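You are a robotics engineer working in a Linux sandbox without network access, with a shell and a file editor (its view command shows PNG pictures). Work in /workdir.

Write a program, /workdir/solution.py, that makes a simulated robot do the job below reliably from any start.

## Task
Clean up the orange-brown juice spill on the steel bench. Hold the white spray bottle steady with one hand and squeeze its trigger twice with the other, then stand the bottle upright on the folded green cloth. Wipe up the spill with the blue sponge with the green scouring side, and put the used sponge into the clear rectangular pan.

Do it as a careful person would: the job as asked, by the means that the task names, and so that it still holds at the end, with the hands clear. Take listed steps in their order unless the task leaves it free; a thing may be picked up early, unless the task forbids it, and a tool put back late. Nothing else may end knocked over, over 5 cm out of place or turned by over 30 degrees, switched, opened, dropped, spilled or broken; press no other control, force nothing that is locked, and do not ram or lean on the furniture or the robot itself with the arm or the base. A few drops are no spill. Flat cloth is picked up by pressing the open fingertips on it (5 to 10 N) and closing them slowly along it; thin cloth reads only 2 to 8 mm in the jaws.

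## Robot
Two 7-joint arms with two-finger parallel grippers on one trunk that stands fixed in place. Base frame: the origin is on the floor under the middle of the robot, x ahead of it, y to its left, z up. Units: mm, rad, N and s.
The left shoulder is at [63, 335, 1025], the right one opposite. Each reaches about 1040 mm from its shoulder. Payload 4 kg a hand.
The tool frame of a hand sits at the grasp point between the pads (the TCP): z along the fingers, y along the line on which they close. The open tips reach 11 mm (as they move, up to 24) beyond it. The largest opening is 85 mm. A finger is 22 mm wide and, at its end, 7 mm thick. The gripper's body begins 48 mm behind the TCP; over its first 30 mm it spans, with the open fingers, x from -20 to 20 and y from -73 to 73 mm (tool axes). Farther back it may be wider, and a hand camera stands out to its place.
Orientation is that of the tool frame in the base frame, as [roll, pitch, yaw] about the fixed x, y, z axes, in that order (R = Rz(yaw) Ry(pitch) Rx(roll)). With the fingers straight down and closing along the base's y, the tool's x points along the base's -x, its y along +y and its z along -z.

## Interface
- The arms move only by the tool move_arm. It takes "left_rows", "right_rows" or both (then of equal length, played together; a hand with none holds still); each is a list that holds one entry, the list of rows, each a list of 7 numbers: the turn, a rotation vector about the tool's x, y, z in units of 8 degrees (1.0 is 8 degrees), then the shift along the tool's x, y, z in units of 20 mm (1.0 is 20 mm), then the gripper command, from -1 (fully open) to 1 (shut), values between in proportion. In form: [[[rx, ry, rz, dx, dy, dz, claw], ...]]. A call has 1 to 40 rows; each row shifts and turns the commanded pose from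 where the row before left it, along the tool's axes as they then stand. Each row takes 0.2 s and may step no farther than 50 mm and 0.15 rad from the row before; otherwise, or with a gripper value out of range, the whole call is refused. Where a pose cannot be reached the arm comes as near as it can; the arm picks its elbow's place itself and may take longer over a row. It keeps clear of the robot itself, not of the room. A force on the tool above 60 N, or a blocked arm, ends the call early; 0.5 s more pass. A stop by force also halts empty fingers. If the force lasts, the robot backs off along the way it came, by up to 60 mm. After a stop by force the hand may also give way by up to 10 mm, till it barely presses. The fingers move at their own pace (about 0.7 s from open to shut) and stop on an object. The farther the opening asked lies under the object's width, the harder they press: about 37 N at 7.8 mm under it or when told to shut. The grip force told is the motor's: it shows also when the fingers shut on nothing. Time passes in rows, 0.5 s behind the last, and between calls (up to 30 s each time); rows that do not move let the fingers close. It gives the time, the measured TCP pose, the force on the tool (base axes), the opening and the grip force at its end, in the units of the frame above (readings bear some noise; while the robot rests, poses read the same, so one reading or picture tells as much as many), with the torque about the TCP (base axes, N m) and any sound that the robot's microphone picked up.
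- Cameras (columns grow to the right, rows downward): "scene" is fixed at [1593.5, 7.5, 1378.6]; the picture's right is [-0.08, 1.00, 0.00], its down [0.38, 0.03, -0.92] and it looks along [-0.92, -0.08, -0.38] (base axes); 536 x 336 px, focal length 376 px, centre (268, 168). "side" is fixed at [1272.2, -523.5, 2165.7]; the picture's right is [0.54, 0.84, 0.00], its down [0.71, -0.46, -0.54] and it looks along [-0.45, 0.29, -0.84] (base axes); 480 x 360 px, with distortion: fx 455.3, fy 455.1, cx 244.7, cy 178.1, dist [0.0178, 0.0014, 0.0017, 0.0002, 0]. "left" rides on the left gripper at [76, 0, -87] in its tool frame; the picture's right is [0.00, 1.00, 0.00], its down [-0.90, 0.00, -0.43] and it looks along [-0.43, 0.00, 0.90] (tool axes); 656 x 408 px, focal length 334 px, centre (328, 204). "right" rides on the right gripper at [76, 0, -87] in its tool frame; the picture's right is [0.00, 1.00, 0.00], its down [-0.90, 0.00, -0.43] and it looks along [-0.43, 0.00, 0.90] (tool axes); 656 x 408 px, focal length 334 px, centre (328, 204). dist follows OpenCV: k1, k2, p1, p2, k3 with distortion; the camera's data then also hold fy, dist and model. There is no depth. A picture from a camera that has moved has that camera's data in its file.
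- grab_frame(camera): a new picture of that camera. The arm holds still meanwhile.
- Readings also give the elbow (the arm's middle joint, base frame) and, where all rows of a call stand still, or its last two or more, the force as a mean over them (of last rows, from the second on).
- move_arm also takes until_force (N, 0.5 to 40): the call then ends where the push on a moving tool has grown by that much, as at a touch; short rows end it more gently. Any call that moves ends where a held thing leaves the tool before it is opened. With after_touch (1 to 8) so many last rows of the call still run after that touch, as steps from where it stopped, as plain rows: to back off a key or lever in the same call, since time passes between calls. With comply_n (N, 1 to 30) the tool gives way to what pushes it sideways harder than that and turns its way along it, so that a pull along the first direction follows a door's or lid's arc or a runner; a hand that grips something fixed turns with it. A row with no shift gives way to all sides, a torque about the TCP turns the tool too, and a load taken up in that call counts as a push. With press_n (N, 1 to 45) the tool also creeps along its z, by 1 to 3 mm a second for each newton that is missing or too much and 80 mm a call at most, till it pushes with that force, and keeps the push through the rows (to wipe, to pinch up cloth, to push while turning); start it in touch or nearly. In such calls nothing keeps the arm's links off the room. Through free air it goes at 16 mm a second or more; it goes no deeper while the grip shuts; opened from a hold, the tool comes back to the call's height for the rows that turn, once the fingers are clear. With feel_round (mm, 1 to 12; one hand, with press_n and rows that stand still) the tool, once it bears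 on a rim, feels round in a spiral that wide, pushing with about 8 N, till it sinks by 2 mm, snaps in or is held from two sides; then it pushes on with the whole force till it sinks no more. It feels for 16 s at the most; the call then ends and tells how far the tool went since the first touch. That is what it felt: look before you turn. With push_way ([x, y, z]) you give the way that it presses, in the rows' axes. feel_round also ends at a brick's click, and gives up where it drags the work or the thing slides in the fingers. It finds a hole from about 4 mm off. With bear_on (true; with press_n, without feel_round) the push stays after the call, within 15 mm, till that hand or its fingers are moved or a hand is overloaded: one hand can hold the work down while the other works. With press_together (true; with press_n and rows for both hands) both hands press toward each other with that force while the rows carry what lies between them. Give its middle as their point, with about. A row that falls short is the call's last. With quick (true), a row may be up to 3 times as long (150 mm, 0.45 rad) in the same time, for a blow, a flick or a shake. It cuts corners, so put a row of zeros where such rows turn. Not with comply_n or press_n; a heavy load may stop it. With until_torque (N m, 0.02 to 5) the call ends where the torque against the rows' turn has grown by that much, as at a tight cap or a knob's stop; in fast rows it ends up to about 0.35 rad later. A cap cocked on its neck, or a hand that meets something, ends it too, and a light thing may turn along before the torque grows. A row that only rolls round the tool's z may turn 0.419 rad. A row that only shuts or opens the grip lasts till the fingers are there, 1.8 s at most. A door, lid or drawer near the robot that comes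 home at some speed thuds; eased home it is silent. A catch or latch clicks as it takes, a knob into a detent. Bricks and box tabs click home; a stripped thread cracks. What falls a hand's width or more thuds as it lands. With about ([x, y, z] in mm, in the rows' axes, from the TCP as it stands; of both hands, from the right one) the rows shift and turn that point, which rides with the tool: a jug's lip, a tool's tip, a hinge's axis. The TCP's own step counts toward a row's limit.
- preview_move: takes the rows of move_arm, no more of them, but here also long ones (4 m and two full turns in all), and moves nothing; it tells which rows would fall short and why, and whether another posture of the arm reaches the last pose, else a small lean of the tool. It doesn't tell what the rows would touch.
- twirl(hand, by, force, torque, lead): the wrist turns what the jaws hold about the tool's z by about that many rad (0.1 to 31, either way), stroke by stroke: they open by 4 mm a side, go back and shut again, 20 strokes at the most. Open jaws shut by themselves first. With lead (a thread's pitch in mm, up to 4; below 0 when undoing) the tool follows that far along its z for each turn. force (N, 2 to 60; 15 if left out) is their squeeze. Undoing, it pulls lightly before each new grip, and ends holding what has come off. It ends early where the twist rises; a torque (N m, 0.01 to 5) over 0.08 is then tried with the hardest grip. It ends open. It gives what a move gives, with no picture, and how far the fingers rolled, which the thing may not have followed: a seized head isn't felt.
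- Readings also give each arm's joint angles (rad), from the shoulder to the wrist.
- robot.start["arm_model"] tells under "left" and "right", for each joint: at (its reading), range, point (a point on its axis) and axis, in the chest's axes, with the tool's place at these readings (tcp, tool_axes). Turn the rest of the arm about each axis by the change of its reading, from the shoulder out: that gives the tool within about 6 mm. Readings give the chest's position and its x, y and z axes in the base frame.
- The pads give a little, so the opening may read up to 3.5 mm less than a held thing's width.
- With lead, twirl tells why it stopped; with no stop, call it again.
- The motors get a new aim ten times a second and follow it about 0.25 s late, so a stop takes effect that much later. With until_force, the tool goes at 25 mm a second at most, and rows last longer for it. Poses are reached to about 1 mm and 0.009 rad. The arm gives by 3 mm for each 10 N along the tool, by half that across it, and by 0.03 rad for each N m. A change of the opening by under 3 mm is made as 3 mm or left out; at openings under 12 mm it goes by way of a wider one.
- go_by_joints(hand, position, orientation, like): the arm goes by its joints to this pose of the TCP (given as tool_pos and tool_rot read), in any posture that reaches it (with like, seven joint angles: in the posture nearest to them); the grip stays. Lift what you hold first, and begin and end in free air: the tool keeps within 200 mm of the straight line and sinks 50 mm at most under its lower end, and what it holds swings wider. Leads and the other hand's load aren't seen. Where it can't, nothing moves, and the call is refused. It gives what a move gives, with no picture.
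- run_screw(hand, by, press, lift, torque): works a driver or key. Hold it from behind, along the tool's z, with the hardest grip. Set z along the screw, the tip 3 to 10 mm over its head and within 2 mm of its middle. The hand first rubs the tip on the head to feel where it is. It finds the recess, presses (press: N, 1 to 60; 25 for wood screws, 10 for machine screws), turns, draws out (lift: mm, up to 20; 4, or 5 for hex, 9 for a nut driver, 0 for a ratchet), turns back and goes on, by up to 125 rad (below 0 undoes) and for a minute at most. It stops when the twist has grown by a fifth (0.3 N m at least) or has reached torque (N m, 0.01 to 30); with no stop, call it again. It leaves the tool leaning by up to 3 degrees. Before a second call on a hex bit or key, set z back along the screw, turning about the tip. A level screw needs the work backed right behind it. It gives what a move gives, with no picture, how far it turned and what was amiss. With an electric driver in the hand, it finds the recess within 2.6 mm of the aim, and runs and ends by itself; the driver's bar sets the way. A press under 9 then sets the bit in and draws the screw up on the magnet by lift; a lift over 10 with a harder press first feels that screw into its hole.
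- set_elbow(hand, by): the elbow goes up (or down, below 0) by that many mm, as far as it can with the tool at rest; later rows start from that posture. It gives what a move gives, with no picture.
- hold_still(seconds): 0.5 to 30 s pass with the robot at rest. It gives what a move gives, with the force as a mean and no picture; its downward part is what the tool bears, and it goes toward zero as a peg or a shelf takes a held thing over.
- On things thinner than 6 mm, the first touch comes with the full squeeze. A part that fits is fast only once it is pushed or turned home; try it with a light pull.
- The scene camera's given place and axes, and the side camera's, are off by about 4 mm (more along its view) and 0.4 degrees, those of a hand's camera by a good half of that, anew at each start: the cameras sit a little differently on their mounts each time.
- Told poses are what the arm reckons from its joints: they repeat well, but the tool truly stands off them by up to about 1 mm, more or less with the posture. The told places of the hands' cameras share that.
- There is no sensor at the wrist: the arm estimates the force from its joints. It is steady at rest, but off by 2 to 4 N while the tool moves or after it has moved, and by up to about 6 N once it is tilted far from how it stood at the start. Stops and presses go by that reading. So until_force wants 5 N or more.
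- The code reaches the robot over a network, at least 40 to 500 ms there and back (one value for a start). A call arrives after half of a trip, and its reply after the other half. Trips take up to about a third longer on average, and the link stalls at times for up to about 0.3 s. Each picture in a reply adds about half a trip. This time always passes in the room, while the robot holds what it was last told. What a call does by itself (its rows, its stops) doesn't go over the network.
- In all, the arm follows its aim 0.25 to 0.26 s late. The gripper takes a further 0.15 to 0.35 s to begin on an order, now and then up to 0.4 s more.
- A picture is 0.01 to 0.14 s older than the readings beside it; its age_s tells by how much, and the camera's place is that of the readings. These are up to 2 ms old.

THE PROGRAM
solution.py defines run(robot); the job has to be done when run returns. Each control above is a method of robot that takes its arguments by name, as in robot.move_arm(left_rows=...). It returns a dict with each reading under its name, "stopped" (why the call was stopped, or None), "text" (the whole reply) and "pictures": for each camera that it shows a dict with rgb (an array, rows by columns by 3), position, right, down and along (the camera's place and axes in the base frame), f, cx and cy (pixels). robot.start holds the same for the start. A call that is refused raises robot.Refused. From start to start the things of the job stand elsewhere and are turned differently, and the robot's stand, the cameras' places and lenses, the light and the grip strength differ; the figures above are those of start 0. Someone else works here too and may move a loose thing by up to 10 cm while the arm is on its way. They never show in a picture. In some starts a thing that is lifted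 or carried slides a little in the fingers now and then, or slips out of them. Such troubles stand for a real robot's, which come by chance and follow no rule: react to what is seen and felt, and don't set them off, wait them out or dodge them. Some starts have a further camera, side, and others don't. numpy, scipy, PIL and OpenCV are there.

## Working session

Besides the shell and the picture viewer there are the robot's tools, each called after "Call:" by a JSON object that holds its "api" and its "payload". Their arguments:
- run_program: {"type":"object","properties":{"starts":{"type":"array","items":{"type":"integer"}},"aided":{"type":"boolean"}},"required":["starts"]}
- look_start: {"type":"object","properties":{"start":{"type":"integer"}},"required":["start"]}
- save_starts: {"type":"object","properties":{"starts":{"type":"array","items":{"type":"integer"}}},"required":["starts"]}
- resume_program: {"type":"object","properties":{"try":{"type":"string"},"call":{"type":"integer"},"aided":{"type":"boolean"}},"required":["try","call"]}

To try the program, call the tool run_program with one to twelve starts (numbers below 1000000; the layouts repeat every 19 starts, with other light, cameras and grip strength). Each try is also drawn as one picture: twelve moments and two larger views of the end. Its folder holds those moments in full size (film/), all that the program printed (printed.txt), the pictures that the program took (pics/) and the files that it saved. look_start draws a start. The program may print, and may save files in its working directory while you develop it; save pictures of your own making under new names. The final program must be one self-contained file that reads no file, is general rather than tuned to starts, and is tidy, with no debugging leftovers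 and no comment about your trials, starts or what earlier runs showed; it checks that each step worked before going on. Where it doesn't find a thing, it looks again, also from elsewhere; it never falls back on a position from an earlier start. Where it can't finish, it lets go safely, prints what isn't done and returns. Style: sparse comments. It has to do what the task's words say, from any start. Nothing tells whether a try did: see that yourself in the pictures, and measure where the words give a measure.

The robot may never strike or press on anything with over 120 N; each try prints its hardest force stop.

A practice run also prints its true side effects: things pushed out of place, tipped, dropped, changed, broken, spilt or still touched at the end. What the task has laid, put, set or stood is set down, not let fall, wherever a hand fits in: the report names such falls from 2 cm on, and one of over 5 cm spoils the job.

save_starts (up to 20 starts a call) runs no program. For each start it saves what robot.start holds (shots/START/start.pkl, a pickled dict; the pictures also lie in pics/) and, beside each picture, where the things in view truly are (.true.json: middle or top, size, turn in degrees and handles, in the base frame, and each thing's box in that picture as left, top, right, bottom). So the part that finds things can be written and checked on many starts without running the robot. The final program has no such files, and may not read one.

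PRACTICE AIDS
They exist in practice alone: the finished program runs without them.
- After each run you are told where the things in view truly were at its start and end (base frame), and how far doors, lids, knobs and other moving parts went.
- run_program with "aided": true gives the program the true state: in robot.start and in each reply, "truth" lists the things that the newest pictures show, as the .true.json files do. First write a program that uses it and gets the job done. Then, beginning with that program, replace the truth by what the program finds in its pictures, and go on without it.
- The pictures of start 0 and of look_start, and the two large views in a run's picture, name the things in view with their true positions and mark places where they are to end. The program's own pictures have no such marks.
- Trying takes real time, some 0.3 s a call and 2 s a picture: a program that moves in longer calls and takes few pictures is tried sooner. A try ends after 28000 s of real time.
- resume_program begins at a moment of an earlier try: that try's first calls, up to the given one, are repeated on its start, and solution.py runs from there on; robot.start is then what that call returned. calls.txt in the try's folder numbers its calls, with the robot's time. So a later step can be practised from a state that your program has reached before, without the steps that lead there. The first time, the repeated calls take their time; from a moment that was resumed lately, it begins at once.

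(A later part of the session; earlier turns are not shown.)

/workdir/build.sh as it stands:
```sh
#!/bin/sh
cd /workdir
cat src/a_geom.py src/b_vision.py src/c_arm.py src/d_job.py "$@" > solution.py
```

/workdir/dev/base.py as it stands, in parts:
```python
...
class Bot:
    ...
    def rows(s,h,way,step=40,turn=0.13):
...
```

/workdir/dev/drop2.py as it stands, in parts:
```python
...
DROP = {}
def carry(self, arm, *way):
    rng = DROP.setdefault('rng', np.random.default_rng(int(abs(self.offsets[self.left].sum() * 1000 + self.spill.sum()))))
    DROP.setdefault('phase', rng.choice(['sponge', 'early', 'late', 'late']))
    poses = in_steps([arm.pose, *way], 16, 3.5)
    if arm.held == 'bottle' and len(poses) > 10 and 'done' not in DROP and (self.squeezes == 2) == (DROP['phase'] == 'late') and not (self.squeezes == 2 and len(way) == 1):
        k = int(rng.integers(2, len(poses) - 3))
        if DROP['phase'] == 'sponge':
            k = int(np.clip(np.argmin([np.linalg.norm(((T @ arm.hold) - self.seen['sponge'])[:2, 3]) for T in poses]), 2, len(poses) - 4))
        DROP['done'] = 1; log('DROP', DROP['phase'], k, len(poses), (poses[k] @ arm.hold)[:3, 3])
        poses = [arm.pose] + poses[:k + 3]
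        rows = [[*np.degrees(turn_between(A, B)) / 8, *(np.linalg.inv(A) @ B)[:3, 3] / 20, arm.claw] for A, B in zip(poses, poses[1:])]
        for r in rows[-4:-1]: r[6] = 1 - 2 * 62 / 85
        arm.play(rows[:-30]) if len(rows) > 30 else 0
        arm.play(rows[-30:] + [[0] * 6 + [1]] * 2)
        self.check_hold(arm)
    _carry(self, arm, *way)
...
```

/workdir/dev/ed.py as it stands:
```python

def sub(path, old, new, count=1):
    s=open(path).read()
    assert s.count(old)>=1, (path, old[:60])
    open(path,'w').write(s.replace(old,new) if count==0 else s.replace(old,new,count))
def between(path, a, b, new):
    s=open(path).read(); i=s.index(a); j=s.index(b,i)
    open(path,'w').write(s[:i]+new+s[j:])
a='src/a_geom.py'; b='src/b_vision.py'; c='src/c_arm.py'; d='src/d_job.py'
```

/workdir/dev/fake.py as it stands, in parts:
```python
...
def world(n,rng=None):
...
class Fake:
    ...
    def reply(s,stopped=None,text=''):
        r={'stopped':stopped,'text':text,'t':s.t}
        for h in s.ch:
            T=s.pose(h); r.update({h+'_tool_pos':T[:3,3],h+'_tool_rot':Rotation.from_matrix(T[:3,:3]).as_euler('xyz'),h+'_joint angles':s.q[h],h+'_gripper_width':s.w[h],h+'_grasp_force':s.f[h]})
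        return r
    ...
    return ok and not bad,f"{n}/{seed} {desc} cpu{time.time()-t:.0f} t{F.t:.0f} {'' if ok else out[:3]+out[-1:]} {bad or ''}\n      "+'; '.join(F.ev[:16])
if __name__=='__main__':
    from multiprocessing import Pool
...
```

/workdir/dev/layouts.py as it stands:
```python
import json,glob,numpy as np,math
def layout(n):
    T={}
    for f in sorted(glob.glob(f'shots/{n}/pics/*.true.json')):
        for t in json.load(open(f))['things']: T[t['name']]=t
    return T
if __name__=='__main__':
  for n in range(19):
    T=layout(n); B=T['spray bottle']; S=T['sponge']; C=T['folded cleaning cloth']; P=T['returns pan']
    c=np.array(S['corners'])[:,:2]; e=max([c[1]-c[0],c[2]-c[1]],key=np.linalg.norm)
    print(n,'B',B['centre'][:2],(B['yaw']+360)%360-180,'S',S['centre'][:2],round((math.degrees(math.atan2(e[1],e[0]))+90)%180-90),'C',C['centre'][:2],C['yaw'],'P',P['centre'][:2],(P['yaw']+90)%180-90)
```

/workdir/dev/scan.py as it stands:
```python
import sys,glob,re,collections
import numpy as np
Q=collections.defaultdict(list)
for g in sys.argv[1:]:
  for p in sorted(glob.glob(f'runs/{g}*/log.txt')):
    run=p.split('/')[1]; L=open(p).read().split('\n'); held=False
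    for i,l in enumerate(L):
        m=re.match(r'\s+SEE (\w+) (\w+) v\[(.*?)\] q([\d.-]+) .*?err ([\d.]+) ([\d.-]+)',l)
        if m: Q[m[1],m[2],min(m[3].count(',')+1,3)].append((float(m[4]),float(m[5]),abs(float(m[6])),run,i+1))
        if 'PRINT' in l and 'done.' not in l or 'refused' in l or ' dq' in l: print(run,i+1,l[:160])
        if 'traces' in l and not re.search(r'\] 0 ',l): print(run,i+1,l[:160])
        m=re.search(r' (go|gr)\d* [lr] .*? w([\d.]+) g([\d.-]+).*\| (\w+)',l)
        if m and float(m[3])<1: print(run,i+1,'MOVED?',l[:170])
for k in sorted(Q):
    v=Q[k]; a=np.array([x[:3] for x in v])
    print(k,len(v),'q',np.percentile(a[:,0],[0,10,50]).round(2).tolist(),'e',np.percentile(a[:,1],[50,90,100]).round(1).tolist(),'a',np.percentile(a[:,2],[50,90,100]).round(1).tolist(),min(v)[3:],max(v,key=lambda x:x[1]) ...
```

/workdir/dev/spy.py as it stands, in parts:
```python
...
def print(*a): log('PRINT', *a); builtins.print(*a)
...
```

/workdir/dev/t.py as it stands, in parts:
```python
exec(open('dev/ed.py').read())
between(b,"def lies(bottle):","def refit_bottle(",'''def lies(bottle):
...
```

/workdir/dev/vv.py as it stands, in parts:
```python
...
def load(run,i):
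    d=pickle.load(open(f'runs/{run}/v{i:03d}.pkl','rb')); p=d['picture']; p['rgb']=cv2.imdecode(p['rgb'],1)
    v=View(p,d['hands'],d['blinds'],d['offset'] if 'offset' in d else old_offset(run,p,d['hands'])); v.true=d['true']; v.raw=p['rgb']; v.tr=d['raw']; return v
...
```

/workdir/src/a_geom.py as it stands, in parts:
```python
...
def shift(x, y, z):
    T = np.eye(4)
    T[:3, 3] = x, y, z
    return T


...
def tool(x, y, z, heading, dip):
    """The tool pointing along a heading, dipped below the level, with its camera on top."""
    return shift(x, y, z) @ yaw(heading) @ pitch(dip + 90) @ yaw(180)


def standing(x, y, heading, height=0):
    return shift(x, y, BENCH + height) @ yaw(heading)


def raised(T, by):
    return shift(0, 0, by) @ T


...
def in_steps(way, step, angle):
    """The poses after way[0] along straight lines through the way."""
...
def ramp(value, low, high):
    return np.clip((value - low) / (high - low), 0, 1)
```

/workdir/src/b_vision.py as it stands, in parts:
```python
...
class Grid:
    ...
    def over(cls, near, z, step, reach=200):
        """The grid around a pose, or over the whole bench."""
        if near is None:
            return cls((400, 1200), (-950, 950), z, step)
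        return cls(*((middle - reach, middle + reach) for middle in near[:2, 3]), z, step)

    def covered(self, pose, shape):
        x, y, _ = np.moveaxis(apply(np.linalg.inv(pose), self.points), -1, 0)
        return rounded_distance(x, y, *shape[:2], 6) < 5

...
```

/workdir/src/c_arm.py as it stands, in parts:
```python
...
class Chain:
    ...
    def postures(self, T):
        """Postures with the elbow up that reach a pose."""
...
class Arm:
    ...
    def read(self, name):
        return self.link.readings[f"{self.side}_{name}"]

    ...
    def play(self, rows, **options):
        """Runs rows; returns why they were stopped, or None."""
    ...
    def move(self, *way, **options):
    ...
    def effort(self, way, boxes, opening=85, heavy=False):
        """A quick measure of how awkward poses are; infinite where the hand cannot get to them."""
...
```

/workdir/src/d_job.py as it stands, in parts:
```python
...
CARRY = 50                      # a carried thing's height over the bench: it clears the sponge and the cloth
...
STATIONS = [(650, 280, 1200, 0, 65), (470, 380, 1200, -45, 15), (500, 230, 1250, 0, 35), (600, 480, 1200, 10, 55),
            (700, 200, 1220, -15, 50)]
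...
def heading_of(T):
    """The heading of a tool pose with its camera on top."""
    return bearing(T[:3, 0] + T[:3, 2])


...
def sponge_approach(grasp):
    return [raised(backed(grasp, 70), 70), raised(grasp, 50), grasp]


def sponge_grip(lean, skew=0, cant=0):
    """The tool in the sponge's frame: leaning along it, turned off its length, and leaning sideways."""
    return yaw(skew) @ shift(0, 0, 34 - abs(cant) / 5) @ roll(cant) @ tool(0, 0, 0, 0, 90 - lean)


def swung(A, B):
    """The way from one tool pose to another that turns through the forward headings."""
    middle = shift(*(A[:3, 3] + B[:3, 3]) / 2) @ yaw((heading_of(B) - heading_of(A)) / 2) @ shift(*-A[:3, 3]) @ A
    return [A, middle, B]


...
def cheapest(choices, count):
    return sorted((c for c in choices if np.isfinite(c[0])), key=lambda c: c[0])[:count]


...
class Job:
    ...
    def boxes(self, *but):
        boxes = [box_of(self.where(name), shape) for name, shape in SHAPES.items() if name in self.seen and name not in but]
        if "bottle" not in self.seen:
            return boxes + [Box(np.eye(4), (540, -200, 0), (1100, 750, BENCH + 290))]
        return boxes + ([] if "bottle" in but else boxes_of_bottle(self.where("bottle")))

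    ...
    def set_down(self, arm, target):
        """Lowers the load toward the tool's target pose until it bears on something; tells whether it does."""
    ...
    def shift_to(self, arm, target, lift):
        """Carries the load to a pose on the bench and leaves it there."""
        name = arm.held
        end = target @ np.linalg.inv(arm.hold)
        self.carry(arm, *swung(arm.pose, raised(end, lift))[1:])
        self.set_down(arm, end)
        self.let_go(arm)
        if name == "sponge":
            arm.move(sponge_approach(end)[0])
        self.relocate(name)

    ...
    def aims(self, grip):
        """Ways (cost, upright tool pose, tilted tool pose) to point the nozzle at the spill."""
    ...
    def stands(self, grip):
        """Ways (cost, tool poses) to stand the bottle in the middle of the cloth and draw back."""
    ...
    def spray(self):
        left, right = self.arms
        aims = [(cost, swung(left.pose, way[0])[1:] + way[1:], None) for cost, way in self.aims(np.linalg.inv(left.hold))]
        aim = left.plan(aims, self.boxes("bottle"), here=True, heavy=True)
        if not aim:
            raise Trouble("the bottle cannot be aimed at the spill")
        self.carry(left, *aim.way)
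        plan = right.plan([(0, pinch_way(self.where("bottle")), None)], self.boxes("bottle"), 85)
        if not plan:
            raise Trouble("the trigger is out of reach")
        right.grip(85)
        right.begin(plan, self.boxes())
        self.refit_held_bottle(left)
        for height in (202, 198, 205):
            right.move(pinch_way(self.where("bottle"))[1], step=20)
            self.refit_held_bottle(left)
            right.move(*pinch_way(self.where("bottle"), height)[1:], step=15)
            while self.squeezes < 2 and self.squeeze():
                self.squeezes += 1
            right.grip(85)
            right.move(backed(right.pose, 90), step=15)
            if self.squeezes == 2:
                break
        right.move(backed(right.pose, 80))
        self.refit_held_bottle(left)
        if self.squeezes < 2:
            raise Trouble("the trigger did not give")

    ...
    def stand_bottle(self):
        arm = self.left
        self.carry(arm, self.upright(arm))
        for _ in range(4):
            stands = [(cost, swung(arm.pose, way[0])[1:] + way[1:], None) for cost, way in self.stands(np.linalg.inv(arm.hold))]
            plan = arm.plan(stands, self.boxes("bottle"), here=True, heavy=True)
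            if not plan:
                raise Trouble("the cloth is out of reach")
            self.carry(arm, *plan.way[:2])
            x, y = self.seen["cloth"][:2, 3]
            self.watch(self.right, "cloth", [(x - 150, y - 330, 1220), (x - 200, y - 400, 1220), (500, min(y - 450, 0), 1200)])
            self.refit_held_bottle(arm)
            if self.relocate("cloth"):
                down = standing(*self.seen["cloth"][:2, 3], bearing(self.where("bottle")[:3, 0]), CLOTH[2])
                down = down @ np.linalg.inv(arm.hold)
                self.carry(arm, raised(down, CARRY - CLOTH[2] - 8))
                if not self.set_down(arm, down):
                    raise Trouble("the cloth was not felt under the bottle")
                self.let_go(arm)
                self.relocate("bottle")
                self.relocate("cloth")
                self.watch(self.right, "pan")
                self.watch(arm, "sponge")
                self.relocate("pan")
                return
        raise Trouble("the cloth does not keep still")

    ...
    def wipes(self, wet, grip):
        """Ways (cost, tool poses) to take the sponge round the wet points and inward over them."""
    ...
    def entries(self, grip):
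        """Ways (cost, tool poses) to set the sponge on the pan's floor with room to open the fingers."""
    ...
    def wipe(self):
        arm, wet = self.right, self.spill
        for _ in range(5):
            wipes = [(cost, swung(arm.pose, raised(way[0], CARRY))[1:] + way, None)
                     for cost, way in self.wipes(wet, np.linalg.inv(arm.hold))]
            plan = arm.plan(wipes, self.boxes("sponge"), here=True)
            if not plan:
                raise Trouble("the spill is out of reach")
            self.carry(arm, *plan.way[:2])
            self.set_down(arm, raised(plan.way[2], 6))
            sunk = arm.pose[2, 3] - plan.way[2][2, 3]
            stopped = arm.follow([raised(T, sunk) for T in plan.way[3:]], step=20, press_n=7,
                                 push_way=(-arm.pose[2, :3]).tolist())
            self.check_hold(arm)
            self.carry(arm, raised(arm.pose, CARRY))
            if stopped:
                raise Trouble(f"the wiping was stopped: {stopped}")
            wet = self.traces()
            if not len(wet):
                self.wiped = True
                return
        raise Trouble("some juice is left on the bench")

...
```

```bash
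cd /workdir && python - <<'E'
exec(open('dev/ed.py').read())
between(b,'''        """The grid around a pose, or over the whole bench."""''','''    def covered(''','''        """The grid that reaches so far round a pose, or round the strip of bench in front of the robot."""
        lows, highs = ((680, -700), (840, 700)) if near is None else (near[:2, 3], near[:2, 3])
        return cls(*((low - reach, high + reach) for low, high in zip(lows, highs)), z, step)

''')
sub(d,'''    def carry(self, arm, *way):
        try:
            arm.move(*way, step=16, angle=3.5)
''','''    def routes(self, arm, end):
        """Ways (cost, tool poses) for the load to a tool pose; the bottle had better go round the sponge than over it."""
        start, middle, _ = swung(arm.pose, end)
        if arm.held != "bottle":
            return [(0, [middle, end])]
        routes, foot = [], (middle @ arm.hold)[0, 3]
        for aside in [0] + [x - foot for x in (650, 700, 750, 800)]:
            way = [shift(aside, 0, 0) @ middle, end]
            feet = np.array([(T @ arm.hold - self.seen["sponge"])[:2, 3] for T in in_steps([start, *way], 15, 10)])
            routes.append((abs(aside) / 100 + 4 * ramp(np.linalg.norm(feet, axis=1).min(), 115, 55), way))
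        return cheapest(routes, 3)

    def plan_carrying(self, arm, ways):
        """The plan for the best of the ways (cost, tool poses), with a route from here to its beginning, or None."""
        choices = [(cost + detour, route + way[1:], None)
                   for cost, way in ways for detour, route in self.routes(arm, way[0])]
        return arm.plan(choices, self.boxes(arm.held), here=True, heavy=arm.held == "bottle")

    def carry(self, arm, *way):
        step, angle = (8, 2) if arm.held == "bottle" else (16, 3.5)
        try:
            arm.move(*way, step=step, angle=angle)
''')
sub(d,'''        self.carry(arm, *swung(arm.pose, raised(end, lift))[1:])
        self.set_down(arm, end)''','''        plan = self.plan_carrying(arm, [(0, [raised(end, lift)])]) if lift else None
        self.carry(arm, *(plan.way if plan else swung(arm.pose, raised(end, lift))[1:]))
        self.set_down(arm, end)''')
sub(d,'''        aims = [(cost, swung(left.pose, way[0])[1:] + way[1:], None) for cost, way in self.aims(np.linalg.inv(left.hold))]
        aim = left.plan(aims, self.boxes("bottle"), here=True, heavy=True)
''','''        aim = self.plan_carrying(left, self.aims(np.linalg.inv(left.hold)))
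''')
sub(d,'''            stands = [(cost, swung(arm.pose, way[0])[1:] + way[1:], None) for cost, way in self.stands(np.linalg.inv(arm.hold))]
            plan = arm.plan(stands, self.boxes("bottle"), here=True, heavy=True)
''','''            plan = self.plan_carrying(arm, self.stands(np.linalg.inv(arm.hold)))
''')
sub(d,'''            wipes = [(cost, swung(arm.pose, raised(way[0], CARRY))[1:] + way, None)
                     for cost, way in self.wipes(wet, np.linalg.inv(arm.hold))]
            plan = arm.plan(wipes, self.boxes("sponge"), here=True)
''','''            wipes = self.wipes(wet, np.linalg.inv(arm.hold))
            plan = self.plan_carrying(arm, [(cost, [raised(way[0], CARRY), *way]) for cost, way in wipes])
''')
sub('dev/drop2.py','16, 3.5','8, 2')
sub('dev/drop2.py','> 10 and','> 20 and')
sub('dev/drop2.py','''        arm.play(rows[:-30]) if len(rows) > 30 else 0''','''        if len(rows) > 30: arm.play(rows[:-30])''')
E
time python dev/fake.py $(seq 0 18) | cut -c1-130 | grep -v "^   "
```

```text
0/None b(619,17,-106) s(662,171,172) c(713,416,-141) p(672,-497,-33) cpu4 t166  
1/None b(676,152,-88) s(659,-231,-96) c(772,398,176) p(749,-454,-111) cpu3 t159  
2/None b(650,-54,65) s(834,-35,109) c(680,477,105) p(763,-458,-180) cpu13 t232  
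3/None b(649,229,6) s(704,71,157) c(671,434,-165) p(749,-336,-88) cpu8 t206  
4/None b(628,-21,120) s(794,29,98) c(693,552,119) p(702,-556,-165) cpu14 t273  
5/None b(732,436,128) s(654,169,122) c(687,639,80) p(685,-480,36) cpu16 t283  
6/None b(656,220,150) s(720,-81,-108) c(725,437,101) p(743,-568,-72) cpu10 t252  
7/None b(669,151,-106) s(788,-56,-145) c(723,428,-139) p(694,-447,177) cpu4 t179  
8/None b(586,164,-6) s(757,-74,-103) c(684,352,89) p(643,-420,-72) cpu9 t219  
9/None b(590,172,21) s(621,-8,117) c(657,541,53) p(650,-383,-108) cpu10 t213  
10/None b(905,-2,67) s(709,83,147) c(735,324,-89) p(731,-378,118) cpu5 t200  
11/None b(624,105,-57) s(770,5,136) c(667,572,-161) p(720,-409,91) cpu4 t169  
12/None b(727,185,116) s(755,51,148) c(739,473,-22) p(653,-509,-107) cpu9 t234  
13/None b(683,76,-19) s(626,-132,-132) c(712,431,-9) p(663,-397,25) cpu5 t169  
14/None b(690,60,-58) s(831,124,-107) c(752,441,-166) p(719,-328,5) cpu9 t193  
15/None b(698,-25,32) s(629,-174,180) c(662,345,107) p(759,-346,-9) cpu4 t173  
16/None b(610,162,158) s(734,8,164) c(653,515,22) p(672,-438,29) cpu6 t204  
17/None b(750,147,-154) s(863,-15,-114) c(706,317,-4) p(767,-427,-89) cpu6 t189  
18/None b(702,43,-109) s(711,-89,-165) c(673,318,-112) p(718,-555,148) cpu4 t181  
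19 of 19
real	1m14.571s
user	2m16.574s
sys	0m0.328s
```

```bash
cd /workdir && ./build.sh dev/spy.py dev/drop2.py && (timeout 1500 python dev/fake.py r 0 76 > /tmp/rand.txt 2>&1 &) ; echo ok
```

```text
ok
```

Call:
{"api": "run_program", "payload": {"starts": [24,25,30,33,34], "aided": true}}

```text
start 24: the program ran to its end; ended at 568 s after 267 calls; force stops 0; side effects: none; picture: runs/028_start24/film.png
truly, at the start (base frame, mm): spray bottle middle [732.0, 436.0, 935.0], turned -52.0 degrees; spray bottle trigger middle [709.0, 465.0, 1025.0], turned to -0.0 degrees (shut 0.0, open 20.0); folded cleaning cloth middle [687.0, 639.0, 810.0], turned 80.0 degrees; sponge middle [654.0, 169.0, 816.0]; returns pan middle [685.0, -480.0, 850.0], turned 36.0 degrees
truly, at the end (base frame, mm): spray bottle middle [690.0, 639.0, 955.0], turned 136.0 degrees; spray bottle trigger middle [716.0, 613.0, 1045.0], turned to -0.0 degrees (shut 0.0, open 20.0); folded cleaning cloth middle [687.0, 639.0, 810.0], turned 80.0 degrees; sponge middle [685.0, -481.0, 820.0]; returns pan middle [685.0, -480.0, 850.0], turned 36.0 degrees; tub lid middle [925.0, -300.0, 885.0], turned -90.0 degrees
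truly, parts that move: spray bottle trigger turns from 0 (shut) to 20 (open) degrees: -0 at the start, -0 to 20 on the way, -0 at the end; sealer switch turns from -22 (shut) to 22 (open) degrees: -22 at the start, -22 to -22 on the way, -22 at the end; thermometer button slides from 0 (shut) to 3 (open) mm: -0 at the start, -0 to -0 on the way, -0 at the end; printer switch turns from -22 (shut) to 22 (open) degrees: -22 at the start, -22 to -22 on the way, -22 at the end; print button slides from 0 (shut) to 3 (open) mm: -0 at the start, -0 to -0 on the way, -0 at the end; deli scale tare button slides from 0 (shut) to 2 (open) mm: -0 at the start, -0 to -0 on the way, -0 at the end
Trouble: the bottle has slid in the hand.
Taking it again: the bottle has slid in the hand.
Taking it again: the bottle has slid in the hand.
Trouble: the bottle has slid in the hand.
The job is done.

start 25: the program ran to its end; ended at 382 s after 154 calls; force stops 0; side effects: none; picture: runs/028_start25/film.png
truly, at the start (base frame, mm): spray bottle middle [656.0, 220.0, 935.0], turned -30.0 degrees; spray bottle trigger middle [624.0, 238.0, 1025.0], turned to -0.0 degrees (shut 0.0, open 20.0); folded cleaning cloth middle [725.0, 437.0, 810.0], turned 101.0 degrees; sponge middle [720.0, -81.0, 816.0]; returns pan middle [743.0, -568.0, 850.0], turned -72.0 degrees
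truly, at the end (base frame, mm): spray bottle middle [727.0, 436.0, 955.0], turned 135.0 degrees; spray bottle trigger middle [753.0, 410.0, 1045.0], turned to -0.0 degrees (shut 0.0, open 20.0); folded cleaning cloth middle [725.0, 437.0, 810.0], turned 101.0 degrees; sponge middle [742.0, -568.0, 820.0]; returns pan middle [743.0, -568.0, 850.0], turned -72.0 degrees; tub lid middle [925.0, -400.0, 885.0], turned -90.0 degrees; expired brined feta tub middle [925.0, -400.0, 843.0], turned -90.0 degrees; probe thermometer middle [935.0, -136.0, 809.0], turned -90.0 degrees; thermometer button middle [935.0, -57.0, 819.0], slid to -0.0 (shut 0.0, open 3.0)
truly, parts that move: spray bottle trigger turns from 0 (shut) to 20 (open) degrees: -0 at the start, -0 to 20 on the way, -0 at the end; thermometer button slides from 0 (shut) to 3 (open) mm: -0 at the start, -0 to -0 on the way, -0 at the end; sealer switch turns from -22 (shut) to 22 (open) degrees: -22 at the start, -22 to -22 on the way, -22 at the end; printer switch turns from -22 (shut) to 22 (open) degrees: -22 at the start, -22 to -22 on the way, -22 at the end; print button slides from 0 (shut) to 3 (open) mm: -0 at the start, -0 to -0 on the way, -0 at the end; deli scale tare button slides from 0 (shut) to 2 (open) mm: -0 at the start, -0 to -0 on the way, -0 at the end
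Trouble: the bottle has slid in the hand.
The job is done.

start 30: the program ran to its end; ended at 377 s after 152 calls; force stops 0; side effects: none; picture: runs/028_start30/film.png
truly, at the start (base frame, mm): spray bottle middle [624.0, 105.0, 935.0], turned 123.0 degrees; spray bottle trigger middle [644.0, 74.0, 1025.0], turned to -0.0 degrees (shut 0.0, open 20.0); folded cleaning cloth middle [667.0, 572.0, 810.0], turned -161.0 degrees; sponge middle [770.0, 5.0, 816.0]; returns pan middle [720.0, -409.0, 850.0], turned 91.0 degrees
truly, at the end (base frame, mm): spray bottle middle [673.0, 568.0, 955.0], turned 150.0 degrees; spray bottle trigger middle [704.0, 550.0, 1045.0], turned to -0.0 degrees (shut 0.0, open 20.0); folded cleaning cloth middle [667.0, 572.0, 810.0], turned -161.0 degrees; sponge middle [721.0, -410.0, 820.0]; returns pan middle [719.0, -409.0, 850.0], turned 91.0 degrees; thermometer button middle [885.0, -7.0, 819.0], slid to -0.0 (shut 0.0, open 3.0); probe thermometer middle [885.0, -86.0, 809.0], turned -90.0 degrees
truly, parts that move: spray bottle trigger turns from 0 (shut) to 20 (open) degrees: -0 at the start, -0 to 20 on the way, -0 at the end; thermometer button slides from 0 (shut) to 3 (open) mm: -0 at the start, -0 to -0 on the way, -0 at the end; sealer switch turns from -22 (shut) to 22 (open) degrees: -22 at the start, -22 to -22 on the way, -22 at the end; printer switch turns from -22 (shut) to 22 (open) degrees: -22 at the start, -22 to -22 on the way, -22 at the end; print button slides from 0 (shut) to 3 (open) mm: -0 at the start, -0 to -0 on the way, -0 at the end; printer lid turns from 0 (shut) to 80 (open) degrees: -0 at the start, -0 to -0 on the way, -0 at the end; deli scale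 tare button slides from 0 (shut) to 2 (open) mm: -0 at the start, -0 to -0 on the way, -0 at the end
Trouble: the bottle has slid in the hand.
Taking it again: the bottle has slid in the hand.
The job is done.

start 33: the program ran to its end; ended at 360 s after 151 calls; force stops 0; side effects: none; picture: runs/028_start33/film.png
truly, at the start (base frame, mm): spray bottle middle [690.0, 60.0, 935.0], turned 122.0 degrees; spray bottle trigger middle [710.0, 29.0, 1025.0], turned to -0.0 degrees (shut 0.0, open 20.0); folded cleaning cloth middle [752.0, 441.0, 810.0], turned -166.0 degrees; sponge middle [831.0, 124.0, 816.0]; returns pan middle [719.0, -328.0, 850.0], turned 5.0 degrees
truly, at the end (base frame, mm): spray bottle middle [756.0, 437.0, 955.0], turned 135.0 degrees; spray bottle trigger middle [782.0, 411.0, 1045.0], turned to -0.0 degrees (shut 0.0, open 20.0); folded cleaning cloth middle [752.0, 441.0, 810.0], turned -166.0 degrees; sponge middle [719.0, -329.0, 820.0]; returns pan middle [718.0, -328.0, 850.0], turned 5.0 degrees
truly, parts that move: spray bottle trigger turns from 0 (shut) to 20 (open) degrees: -0 at the start, -0 to 20 on the way, -0 at the end; thermometer button slides from 0 (shut) to 3 (open) mm: -0 at the start, -0 to -0 on the way, -0 at the end; sealer switch turns from -22 (shut) to 22 (open) degrees: -22 at the start, -22 to -22 on the way, -22 at the end; printer switch turns from -22 (shut) to 22 (open) degrees: -22 at the start, -22 to -22 on the way, -22 at the end; print button slides from 0 (shut) to 3 (open) mm: -0 at the start, -0 to -0 on the way, -0 at the end; deli scale tare button slides from 0 (shut) to 2 (open) mm: -0 at the start, -0 to -0 on the way, -0 at the end
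Trouble: the bottle has slid in the hand.
The job is done.

start 34: the program ran to its end; ended at 255 s after 103 calls; force stops 0; side effects: none; picture: runs/028_start34/film.png
truly, at the start (base frame, mm): spray bottle middle [698.0, -25.0, 935.0], turned -148.0 degrees; spray bottle trigger middle [729.0, -5.0, 1025.0], turned to -0.0 degrees (shut 0.0, open 20.0); folded cleaning cloth middle [662.0, 345.0, 810.0], turned 107.0 degrees; sponge middle [629.0, -174.0, 816.0]; returns pan middle [759.0, -346.0, 850.0], turned -9.0 degrees
truly, at the end (base frame, mm): spray bottle middle [661.0, 342.0, 955.0], turned 135.0 degrees; spray bottle trigger middle [687.0, 316.0, 1045.0], turned to -0.0 degrees (shut 0.0, open 20.0); folded cleaning cloth middle [662.0, 345.0, 810.0], turned 107.0 degrees; sponge middle [762.0, -343.0, 820.0]; returns pan middle [759.0, -346.0, 850.0], turned -9.0 degrees; thermometer button middle [935.0, -7.0, 819.0], slid to -0.0 (shut 0.0, open 3.0); probe thermometer middle [935.0, -86.0, 809.0], turned -90.0 degrees; fresh cut alpine reserve wedge middle [932.0, 169.0, 816.0], turned 100.0 degrees
truly, parts that move: spray bottle trigger turns from 0 (shut) to 20 (open) degrees: -0 at the start, -0 to 20 on the way, -0 at the end; thermometer button slides from 0 (shut) to 3 (open) mm: -0 at the start, -0 to -0 on the way, -0 at the end; printer switch turns from -22 (shut) to 22 (open) degrees: -22 at the start, -22 to -22 on the way, -22 at the end; sealer switch turns from -22 (shut) to 22 (open) degrees: -22 at the start, -22 to -22 on the way, -22 at the end; deli scale tare button slides from 0 (shut) to 2 (open) mm: -0 at the start, -0 to -0 on the way, -0 at the end; print button slides from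 0 (shut) to 3 (open) mm: -0 at the start, -0 to -0 on the way, -0 at the end
The job is done.
```

```bash
cd /workdir; cat /tmp/rand.txt | cut -c1-330; python dev/scan.py 028 | cut -c1-200; for s in 24 25 30 33 34; do echo == $s; grep -E -A3 "DROP|left the tool" runs/028_start$s/log.txt | grep -E "DROP|mo[0-9]+|ho " | cut -c1-190; done
```

```text
9/9 b(632,129,-59) s(621,-8,66) c(695,520,-132) p(726,-350,-114) cpu482 t2090 ['Trouble: the sponge could not be taken.', 'Trouble: the sponge could not be taken.', 'Trouble: the sponge could not be taken.', 'Not done: wiping up the spill; putting the sponge into the pan.'] 
      s2.2; l takes bottle h-59; put bottle [695.4 520.1 817.1] -45; skew0 cant0 lean25; r takes sponge h66; put sponge [621.  -8. 798.] -15; skew0 cant0 lean25; l takes sponge h-15; put sponge [621.  -8. 798.] -30; skew-0 cant-0 lean25; l takes sponge h-30; put sponge [621.  -8. 798.] -30; skew0 cant0 lean25; l takes sponge h-3
10/10 b(985,-23,121) s(640,77,90) c(735,324,-152) p(731,-378,29) cpu8 t185 ['Trouble: the bottle is out of reach.', 'Trouble: the bottle is out of reach.', 'Trouble: the bottle is out of reach.', 'Not done: squeezing the trigger twice; standing the bottle on the cloth; wiping up the spill; putting the sponge into the pan.'] 
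      s-; t-; s-; t-; s-; t-; s-; t-; s-; t-; s-; t-; s-; t-; s-; t-
14/14 b(725,-1,-108) s(831,124,167) c(741,385,103) p(719,-328,-90) cpu23 t185 ['Trouble: the bottle is out of reach.', 'Trouble: the bottle is out of reach.', 'Trouble: the bottle is out of reach.', 'Not done: squeezing the trigger twice; standing the bottle on the cloth; wiping up the spill; putting the sponge into the pan.'] 
      s-; t-; s-; t-; s-; t-; s-; t-; s-; t-; s-; t-; s-; t-; s-; t-
10/29 b(905,-2,-106) s(709,85,-71) c(718,340,-165) p(731,-378,68) cpu6 t185 ['Trouble: the bottle is out of reach.', 'Trouble: the bottle is out of reach.', 'Trouble: the bottle is out of reach.', 'Not done: squeezing the trigger twice; standing the bottle on the cloth; wiping up the spill; putting the sponge into the pan.'] 
      s-; t-; s-; t-; s-; t-; s-; t-; s-; t-; s-; t-; s-; t-; s-; t-
6/44 b(685,248,139) s(720,-81,-49) c(725,437,-37) p(834,-593,-98) cpu336 t2326 ['Trouble: the sponge could not be taken.', 'Trouble: the sponge could not be taken.', 'Trouble: the sponge could not be taken.', 'Not done: wiping up the spill; putting the sponge into the pan.'] 
      s-; t7.0; l takes bottle h-41; put bottle [679.7  99.5 798. ] 90; s-; t1.3; r takes bottle h90; put bottle [719.7  99.5 798. ] 45; s4.0; l takes bottle h45; put bottle [725. 437. 818.] -45; skew-0 cant-0 lean25; l takes sponge h-49; put sponge [720. -81. 798.] -30; skew-0 cant-0 lean25; l takes sponge h-30
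10/48 b(905,-2,-108) s(709,83,98) c(735,324,-171) p(733,-370,-71) cpu7 t185 ['Trouble: the bottle is out of reach.', 'Trouble: the bottle is out of reach.', 'Trouble: the bottle is out of reach.', 'Not done: squeezing the trigger twice; standing the bottle on the cloth; wiping up the spill; putting the sponge into the pan.'] 
      s-; t-; s-; t-; s-; t-; s-; t-; s-; t-; s-; t-; s-; t-; s-; t-
15/53 b(698,-25,151) s(690,-200,115) c(662,345,24) p(759,-346,-46) cpu403 t4259 ['Trouble: the bottle could not be taken from behind.', 'Trouble: the bottle could not be taken from behind.', 'Trouble: the bottle could not be taken from behind.', 'Not done: squeezing the trigger twice; standing the bottle on the cloth; wiping up 
      s-; t8.3; r takes bottle h-29; put bottle [698. -25. 798.] 150; s-; t8.2; r takes bottle h-30; put bottle [698.  -25.  797.5] 150; s-; t8.2; r takes bottle h-30; put bottle [698. -25. 798.] 150; s-; t8.2; r takes bottle h-30; put bottle [698. -25. 798.] 150
10/67 b(861,24,174) s(684,65,-85) c(735,324,-9) p(731,-378,65) cpu284 t4010 ['Trouble: the bottle could not be taken from behind.', 'Trouble: the bottle could not be taken from behind.', 'Trouble: the bottle could not be taken from behind.', 'Not done: squeezing the trigger twice; standing the bottle on the cloth; wiping up the 
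      s-; t8.8; l takes bottle h-6; put bottle [781.  -58.  797.5] 165; s-; t7.0; l takes bottle h-15; put bottle [781. -58. 798.] 165; s-; t7.0; l takes bottle h-15; put bottle [781. -58. 798.] 165; s-; t7.0; l takes bottle h-15; put bottle [781.  -58.  797.5] 165
13/70 b(683,76,97) s(626,-132,33) c(732,507,75) p(680,-395,43) cpu285 t2323 ['Trouble: the sponge could not be taken.', 'Trouble: the sponge could not be taken.', 'Trouble: the sponge could not be taken.', 'Not done: wiping up the spill; putting the sponge into the pan.'] 
      s-; t2.2; r takes bottle h97; put bottle [717.5  97.1 798. ] 45; s3.9; l takes bottle h45; put bottle [732.4 506.7 817.1] -30; skew-0 cant-0 lean25; r takes sponge h33; put sponge [ 626. -132.  798.] -30; skew0 cant-0 lean25; r takes sponge h-30; put sponge [ 626. -132.  798.] -30; skew0 cant-0 lean25; r takes sponge h-30;
67 of 76
028_start24 35 PRINT Trouble: the bottle has slid in the hand.
028_start24 101 PRINT Taking it again: the bottle has slid in the hand.
028_start24 126 PRINT Taking it again: the bottle has slid in the hand.
028_start24 206 PRINT Trouble: the bottle has slid in the hand.
028_start25 22   !! refused go_by_joints was refused: it found no way there; nothing moved
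028_start25 23   15 t44.9 go l [ 458  424 1210] F[-3 -2 -1] w85.2 g0.1 dq0.61 elbow136 [-1.84, 1.25, -1.9, 1.94, -0.13, 0.64, 1.11][-1.92, 0.93, -1.592, 1.941, -0.733, 0.846, 
028_start25 38 PRINT Trouble: the bottle has slid in the hand.
028_start25 115   !! refused go_by_joints was refused: it found no way there; nothing moved
028_start30 37 PRINT Trouble: the bottle has slid in the hand.
028_start30 76 PRINT Taking it again: the bottle has slid in the hand.
028_start30 105   !! refused go_by_joints was refused: it found no way there; nothing moved
028_start33 35 PRINT Trouble: the bottle has slid in the hand.
028_start33 81   !! refused go_by_joints was refused: it found no way there; nothing moved
028_start34 40   !! refused go_by_joints was refused: it found no way there; nothing moved
('find_cloth', 'cloth', 1) 5 q [0.79, 0.79, 0.81] e [3.6, 4.7, 5.1] a [0.5, 0.8, 1.0] ('028_start34', 65) ('028_start34', 65)
('find_cloth', 'cloth', 2) 5 q [0.69, 0.7, 0.73] e [2.8, 3.9, 4.1] a [1.0, 1.0, 1.0] ('028_start33', 114) ('028_start34', 74)
('find_cloth', 'cloth', 3) 10 q [0.67, 0.71, 0.76] e [2.2, 3.9, 6.4] a [0.8, 1.0, 1.0] ('028_start24', 11) ('028_start34', 10)
('find_held_bottle', 'bottle', 1) 4 q [0.4, 0.42, 0.49] e [18.0, 26.4, 29.9] a [4.1, 7.4, 7.7] ('028_start24', 40) ('028_start24', 40)
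('find_pan', 'pan', 2) 15 q [0.26, 0.28, 0.31] e [1.4, 2.5, 2.8] a [0.5, 1.5, 1.5] ('028_start33', 179) ('028_start34', 104)
('find_pan', 'pan', 3) 10 q [0.29, 0.31, 0.35] e [1.4, 2.3, 2.8] a [0.5, 1.5, 1.5] ('028_start30', 58) ('028_start34', 11)
('find_sponge', 'sponge', 2) 21 q [0.57, 0.67, 0.88] e [1.0, 3.1, 4.7] a [0.5, 2.8, 8.6] ('028_start34', 115) ('028_start24', 338)
('find_sponge', 'sponge', 3) 10 q [0.73, 0.74, 0.76] e [1.4, 2.3, 2.8] a [0.7, 1.0, 1.5] ('028_start25', 63) ('028_start34', 12)
('find_standing_bottle', 'bottle', 3) 15 q [-0.1, -0.05, 0.44] e [2.6, 654.4, 918.7] a [1.0, 115.0, 179.0] ('028_start30', 56) ('028_start24', 234)
('refind_bottle', 'bottle', 2) 43 q [0.35, 0.45, 0.53] e [2.3, 4.4, 10.0] a [1.1, 3.0, 5.9] ('028_start25', 100) ('028_start24', 250)
('refind_bottle', 'bottle', 3) 1 q [0.41, 0.41, 0.41] e [2.5, 2.5, 2.5] a [0.4, 0.4, 0.4] ('028_start25', 60) ('028_start25', 60)
('refit_bottle', 'bottle', 1) 10 q [0.34, 0.41, 0.64] e [4.6, 20.5, 20.9] a [1.2, 6.4, 11.1] ('028_start24', 39) ('028_start33', 39)
('refit_bottle', 'bottle', 2) 11 q [0.47, 0.48, 0.58] e [2.5, 3.6, 4.2] a [0.9, 1.1, 1.7] ('028_start24', 157) ('028_start30', 81)
('refit_bottle', 'bottle', 3) 32 q [0.43, 0.43, 0.48] e [2.3, 3.6, 4.2] a [0.6, 1.5, 2.5] ('028_start33', 68) ('028_start30', 68)
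== 24
  24 t55.7 mo40 l [747 379 948] F[-3  3  0] w46.4 g39.8 | bottle [744 383 937] y-52 t4 lev1528 row 10 (left hand): the held thing left the tool
  25 t57.1 ho r [ 470 -380 1200] F[-2 -1  0] w0.0 g30.8 
  89 t190.3 mo1 r [680 -38 945] F[-4  1 -1] w46.8 g41.8 | bottle [681 -38 935] y-88 t0 lev1432 row 1 (right hand): the held thing left the tool
  90 t191.8 ho r [680 -38 945] F[-4  1  0] w46.8 g41.9 
  91 t193.1 mo13 r [681 -38 945] F[-4  0  1] w46.8 g42.1 lev1433 row 3 (right hand): TOUCH
DROP late 10 38 [693.4 420.6 854.5]
  152 t336.8 mo15 l [688 443 968] F[-3 -4  5] w40.8 g41.2 | bottle [691 435 937] y103 t5 lev1545 
  153 t338.2 ho r [ 538  175 1021] F[1 2 3] w85.2 g0.0 
== 25
DROP sponge 26 30 [678.  109.2 850. ]
  26 t70.9 mo31 l [680 114 946] F[-5  3  4] w46.0 g37.7 | bottle [680 115 935] y-86 t0 lev1507 
  27 t72.4 ho r [ 470 -380 1200] F[1 0 0] w0.0 g28.3 
== 30
DROP sponge 2 47 [624.5 131.4 850.6]
  27 t76.6 mo7 l [621 155 952] F[-4  0  1] w43.6 g33.2 | bottle [637 127 936] y119 t4 lev1113 
  28 t78.4 ho r [ 470 -380 1200] F[ 0 -1 -3] w0.0 g27.7 
== 33
DROP sponge 6 51 [686.6 115.1 850.9]
  25 t72.1 mo11 l [680 139 954] F[-2 -1  2] w44.1 g40.5 | bottle [681 135 937] y121 t5 lev1378 
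  26 t73.8 ho r [ 470 -380 1200] F[-1  1 -2] w0.0 g31.9 
== 34
```

```bash
cd /workdir && cat > dev/t6.py <<'E'
src=open('dev/fake.py').read().split("if __name__")[0]; exec(src)
globals().update(camera_offset=lambda *a:0,View=lambda *a:0)
class V:
    plain=1
    def sample(s,a,p): return np.ones(p.shape[:-1])
def setup(n,seed,**over):
    W,pts=world(n,None if seed is None else np.random.default_rng(seed)); W.update(over); R=Fake(W); J=Job(R); J.seen=dict(W); J.spill=pts; J.views=[V()]
    for arm in J.arms:
        a,b,z,hh,dip=STATIONS[1]; q=arm.chain.postures(tool(a,arm.out*b,z,arm.out*hh,dip)); R.q[arm.side]=q[np.abs(q-arm.joints).sum(1).argmin()]
    J.link.readings={**J.link.readings,**R.reply()}
    return J
E
cat > dev/t7.py <<'E'
exec(open('dev/t6.py').read())
for n,s in ((9,9),(6,44),(13,70)):
    J=setup(n,s); J.seen['bottle']=standing(*J.seen['cloth'][:2,3],-45,20); J.seen['sponge']=standing(*J.seen['sponge'][:2,3],-30)
    print(n,s,'spill',J.spill.mean(0),'pan',J.seen['pan'][:2,3],'sponge',J.seen['sponge'][:2,3])
    for lean in (20,27,34):
        h=sponge_grip(lean); print('  ',lean,[(round(c,1),round(heading_of(w[0]))) for c,w in J.wipes(J.spill,h)],[(round(c,1),round(heading_of(w[0]))) for c,w in J.entries(h)][:5], J.right.effort(sponge_approach(J.seen['sponge']@h),J.boxes('sponge')))
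E
python dev/t7.py 2>&1 | sed 's/np.float64//g'; python -c "
import pickle;print(pickle.load(open('/workdir/dev/spills.pkl','rb')))"; cat dev/layouts.py | head -30
```

```text
9 9 spill [ 689.7 -170.7] pan [ 726.2 -349.9] sponge [621.  -8.]
   20 [((5.0), -15), ((5.8), -30), ((6.6), -60), ((6.8), -45), ((8.5), 0), ((10.0), 60), ((11.3), 75)] [((5.0), 10), ((5.0), 20), ((5.1), 10), ((5.7), 20), ((6.1), 20)] 0.0
   27 [((4.7), -15), ((5.5), -30), ((6.2), -60), ((6.8), -45), ((6.8), 0), ((13.0), 15), ((16.7), 60)] [((4.7), 10), ((4.8), 10), ((4.8), 20), ((5.3), 20), ((5.9), -60)] 0.0
   34 [((4.4), -15), ((5.3), -30), ((5.8), 0), ((6.2), -60), ((6.8), -45), ((11.7), 15)] [((4.6), 10), ((5.1), 10), ((5.1), 20), ((5.3), 20), ((5.5), -60)] 0.0
6 44 spill [ 739.7 -220.5] pan [ 833.6 -592.8] sponge [720. -81.]
   20 [((0.0), 15), ((0.2), 0), ((0.2), 30), ((0.5), -15), ((0.5), 45), ((0.8), -30), ((0.8), 60), ((1.0), -45), ((1.5), 75), ((2.2), -60)] [] 0.0
   27 [((0.0), 15), ((0.2), 0), ((0.2), 30), ((0.5), -15), ((0.5), 45), ((0.8), -30), ((0.8), 60), ((1.0), -45), ((1.1), 75), ((1.8), -60)] [] 0.0
   34 [((0.0), 15), ((0.2), 0), ((0.2), 30), ((0.5), -15), ((0.5), 45), ((0.8), -30), ((0.8), 60), ((1.0), -45), ((1.0), 75), ((1.6), -60)] [] 0.0
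13 70 spill [ 737.5 -222.9] pan [ 679.9 -395.3] sponge [ 626. -132.]
   20 [((5.5), -60), ((5.6), -45), ((7.1), 75), ((7.4), 30), ((7.4), 45), ((7.4), 60), ((9.8), 15), ((10.2), -30), ((13.7), 0)] [((4.3), -10), ((4.3), -10), ((4.7), 0), ((5.4), -20), ((5.4), -10)] 0.0
   27 [((4.6), -45), ((4.8), -60), ((8.9), -30)] [((4.3), -10), ((4.3), -10), ((5.4), 0), ((5.6), 0), ((5.6), -10)] 0.0
   34 [((4.3), -45), ((4.6), -60), ((7.4), -30)] [((4.2), -10), ((4.3), -10), ((5.8), -20), ((5.9), -80), ((5.9), 0)] 0.0
{0: array([ 739.5721831 , -173.29401408]), 1: array([ 786.63100775, -223.05581395]), 2: array([ 745.1737013 , -219.80357143]), 3: array([ 738.08191126, -118.33788396]), 4: array([ 741.53545232, -174.87530562]), 5: array([ 739.380406 , -122.7325684]), 6: array([ 739.68322981, -220.47204969]), 7: array([ 739.67941416, -177.67941416]), 8: array([ 688.20627063, -223.46864686]), 9: array([ 689.66001735, -170.74588031]), 13: array([ 737.48599671, -222.92751236])}
import json,glob,numpy as np,math
def layout(n):
    T={}
    for f in sorted(glob.glob(f'shots/{n}/pics/*.true.json')):
        for t in json.load(open(f))['things']: T[t['name']]=t
    return T
if __name__=='__main__':
  for n in range(19):
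    T=layout(n); B=T['spray bottle']; S=T['sponge']; C=T['folded cleaning cloth']; P=T['returns pan']
    c=np.array(S['corners'])[:,:2]; e=max([c[1]-c[0],c[2]-c[1]],key=np.linalg.norm)
    print(n,'B',B['centre'][:2],(B['yaw']+360)%360-180,'S',S['centre'][:2],round((math.degrees(math.atan2(e[1],e[0]))+90)%180-90),'C',C['centre'][:2],C['yaw'],'P',P['centre'][:2],(P['yaw']+90)%180-90)
```

```bash
cd /workdir && cat > dev/t7.py <<'E'
exec(open('dev/t6.py').read())
J=setup(6,None)
for y in (-300,-450,-600):
  for x in (580,640,760,790,820,850):
    row=[]
    for a in range(0,180,30):
        J.seen['pan']=standing(x,y,a); c=[e[0][0] for e in (J.entries(sponge_grip(l)) for l in (20,27,34)) if e]
        row.append(f'{min(c):4.1f}' if c else '  --')
    print(x,y,round(math.hypot(x-63,y+335)),*row,flush=True)
E
python dev/t7.py
```

```text
580 -300 518  4.4  4.1  4.0  4.3  4.0  4.1
640 -300 578  4.4  4.1  4.0  4.3  4.0  4.1
760 -300 698  6.2  4.5  4.2  5.2  4.2  4.4
790 -300 728  8.9  5.7  5.4  7.0  5.4  5.6
820 -300 758   --  8.2  7.8  8.2  7.8  8.0
850 -300 788   --   --   --   --   --   --
580 -450 530  4.4  4.1  4.0  4.3  4.0  4.1
640 -450 588  4.4  4.1  4.0  4.3  4.0  4.1
760 -450 706  6.0  4.6  4.7  5.3  4.4  5.1
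790 -450 736  8.5  5.8  6.0  7.2  5.7  7.0
820 -450 766   --  8.2  8.2  8.4  8.0   --
850 -450 795   --   --   --   --   --   --
580 -600 581  4.4  4.1  4.0  4.3  4.0  4.1
640 -600 635  4.4  4.1  4.0  4.3  4.0  4.1
760 -600 746  8.2  6.3  7.5  7.4  6.5  9.1
790 -600 774   --  8.4  8.6  8.6  8.4   --
820 -600 802   --   --   --   --   --   --
850 -600 830   --   --   --   --   --   --
```

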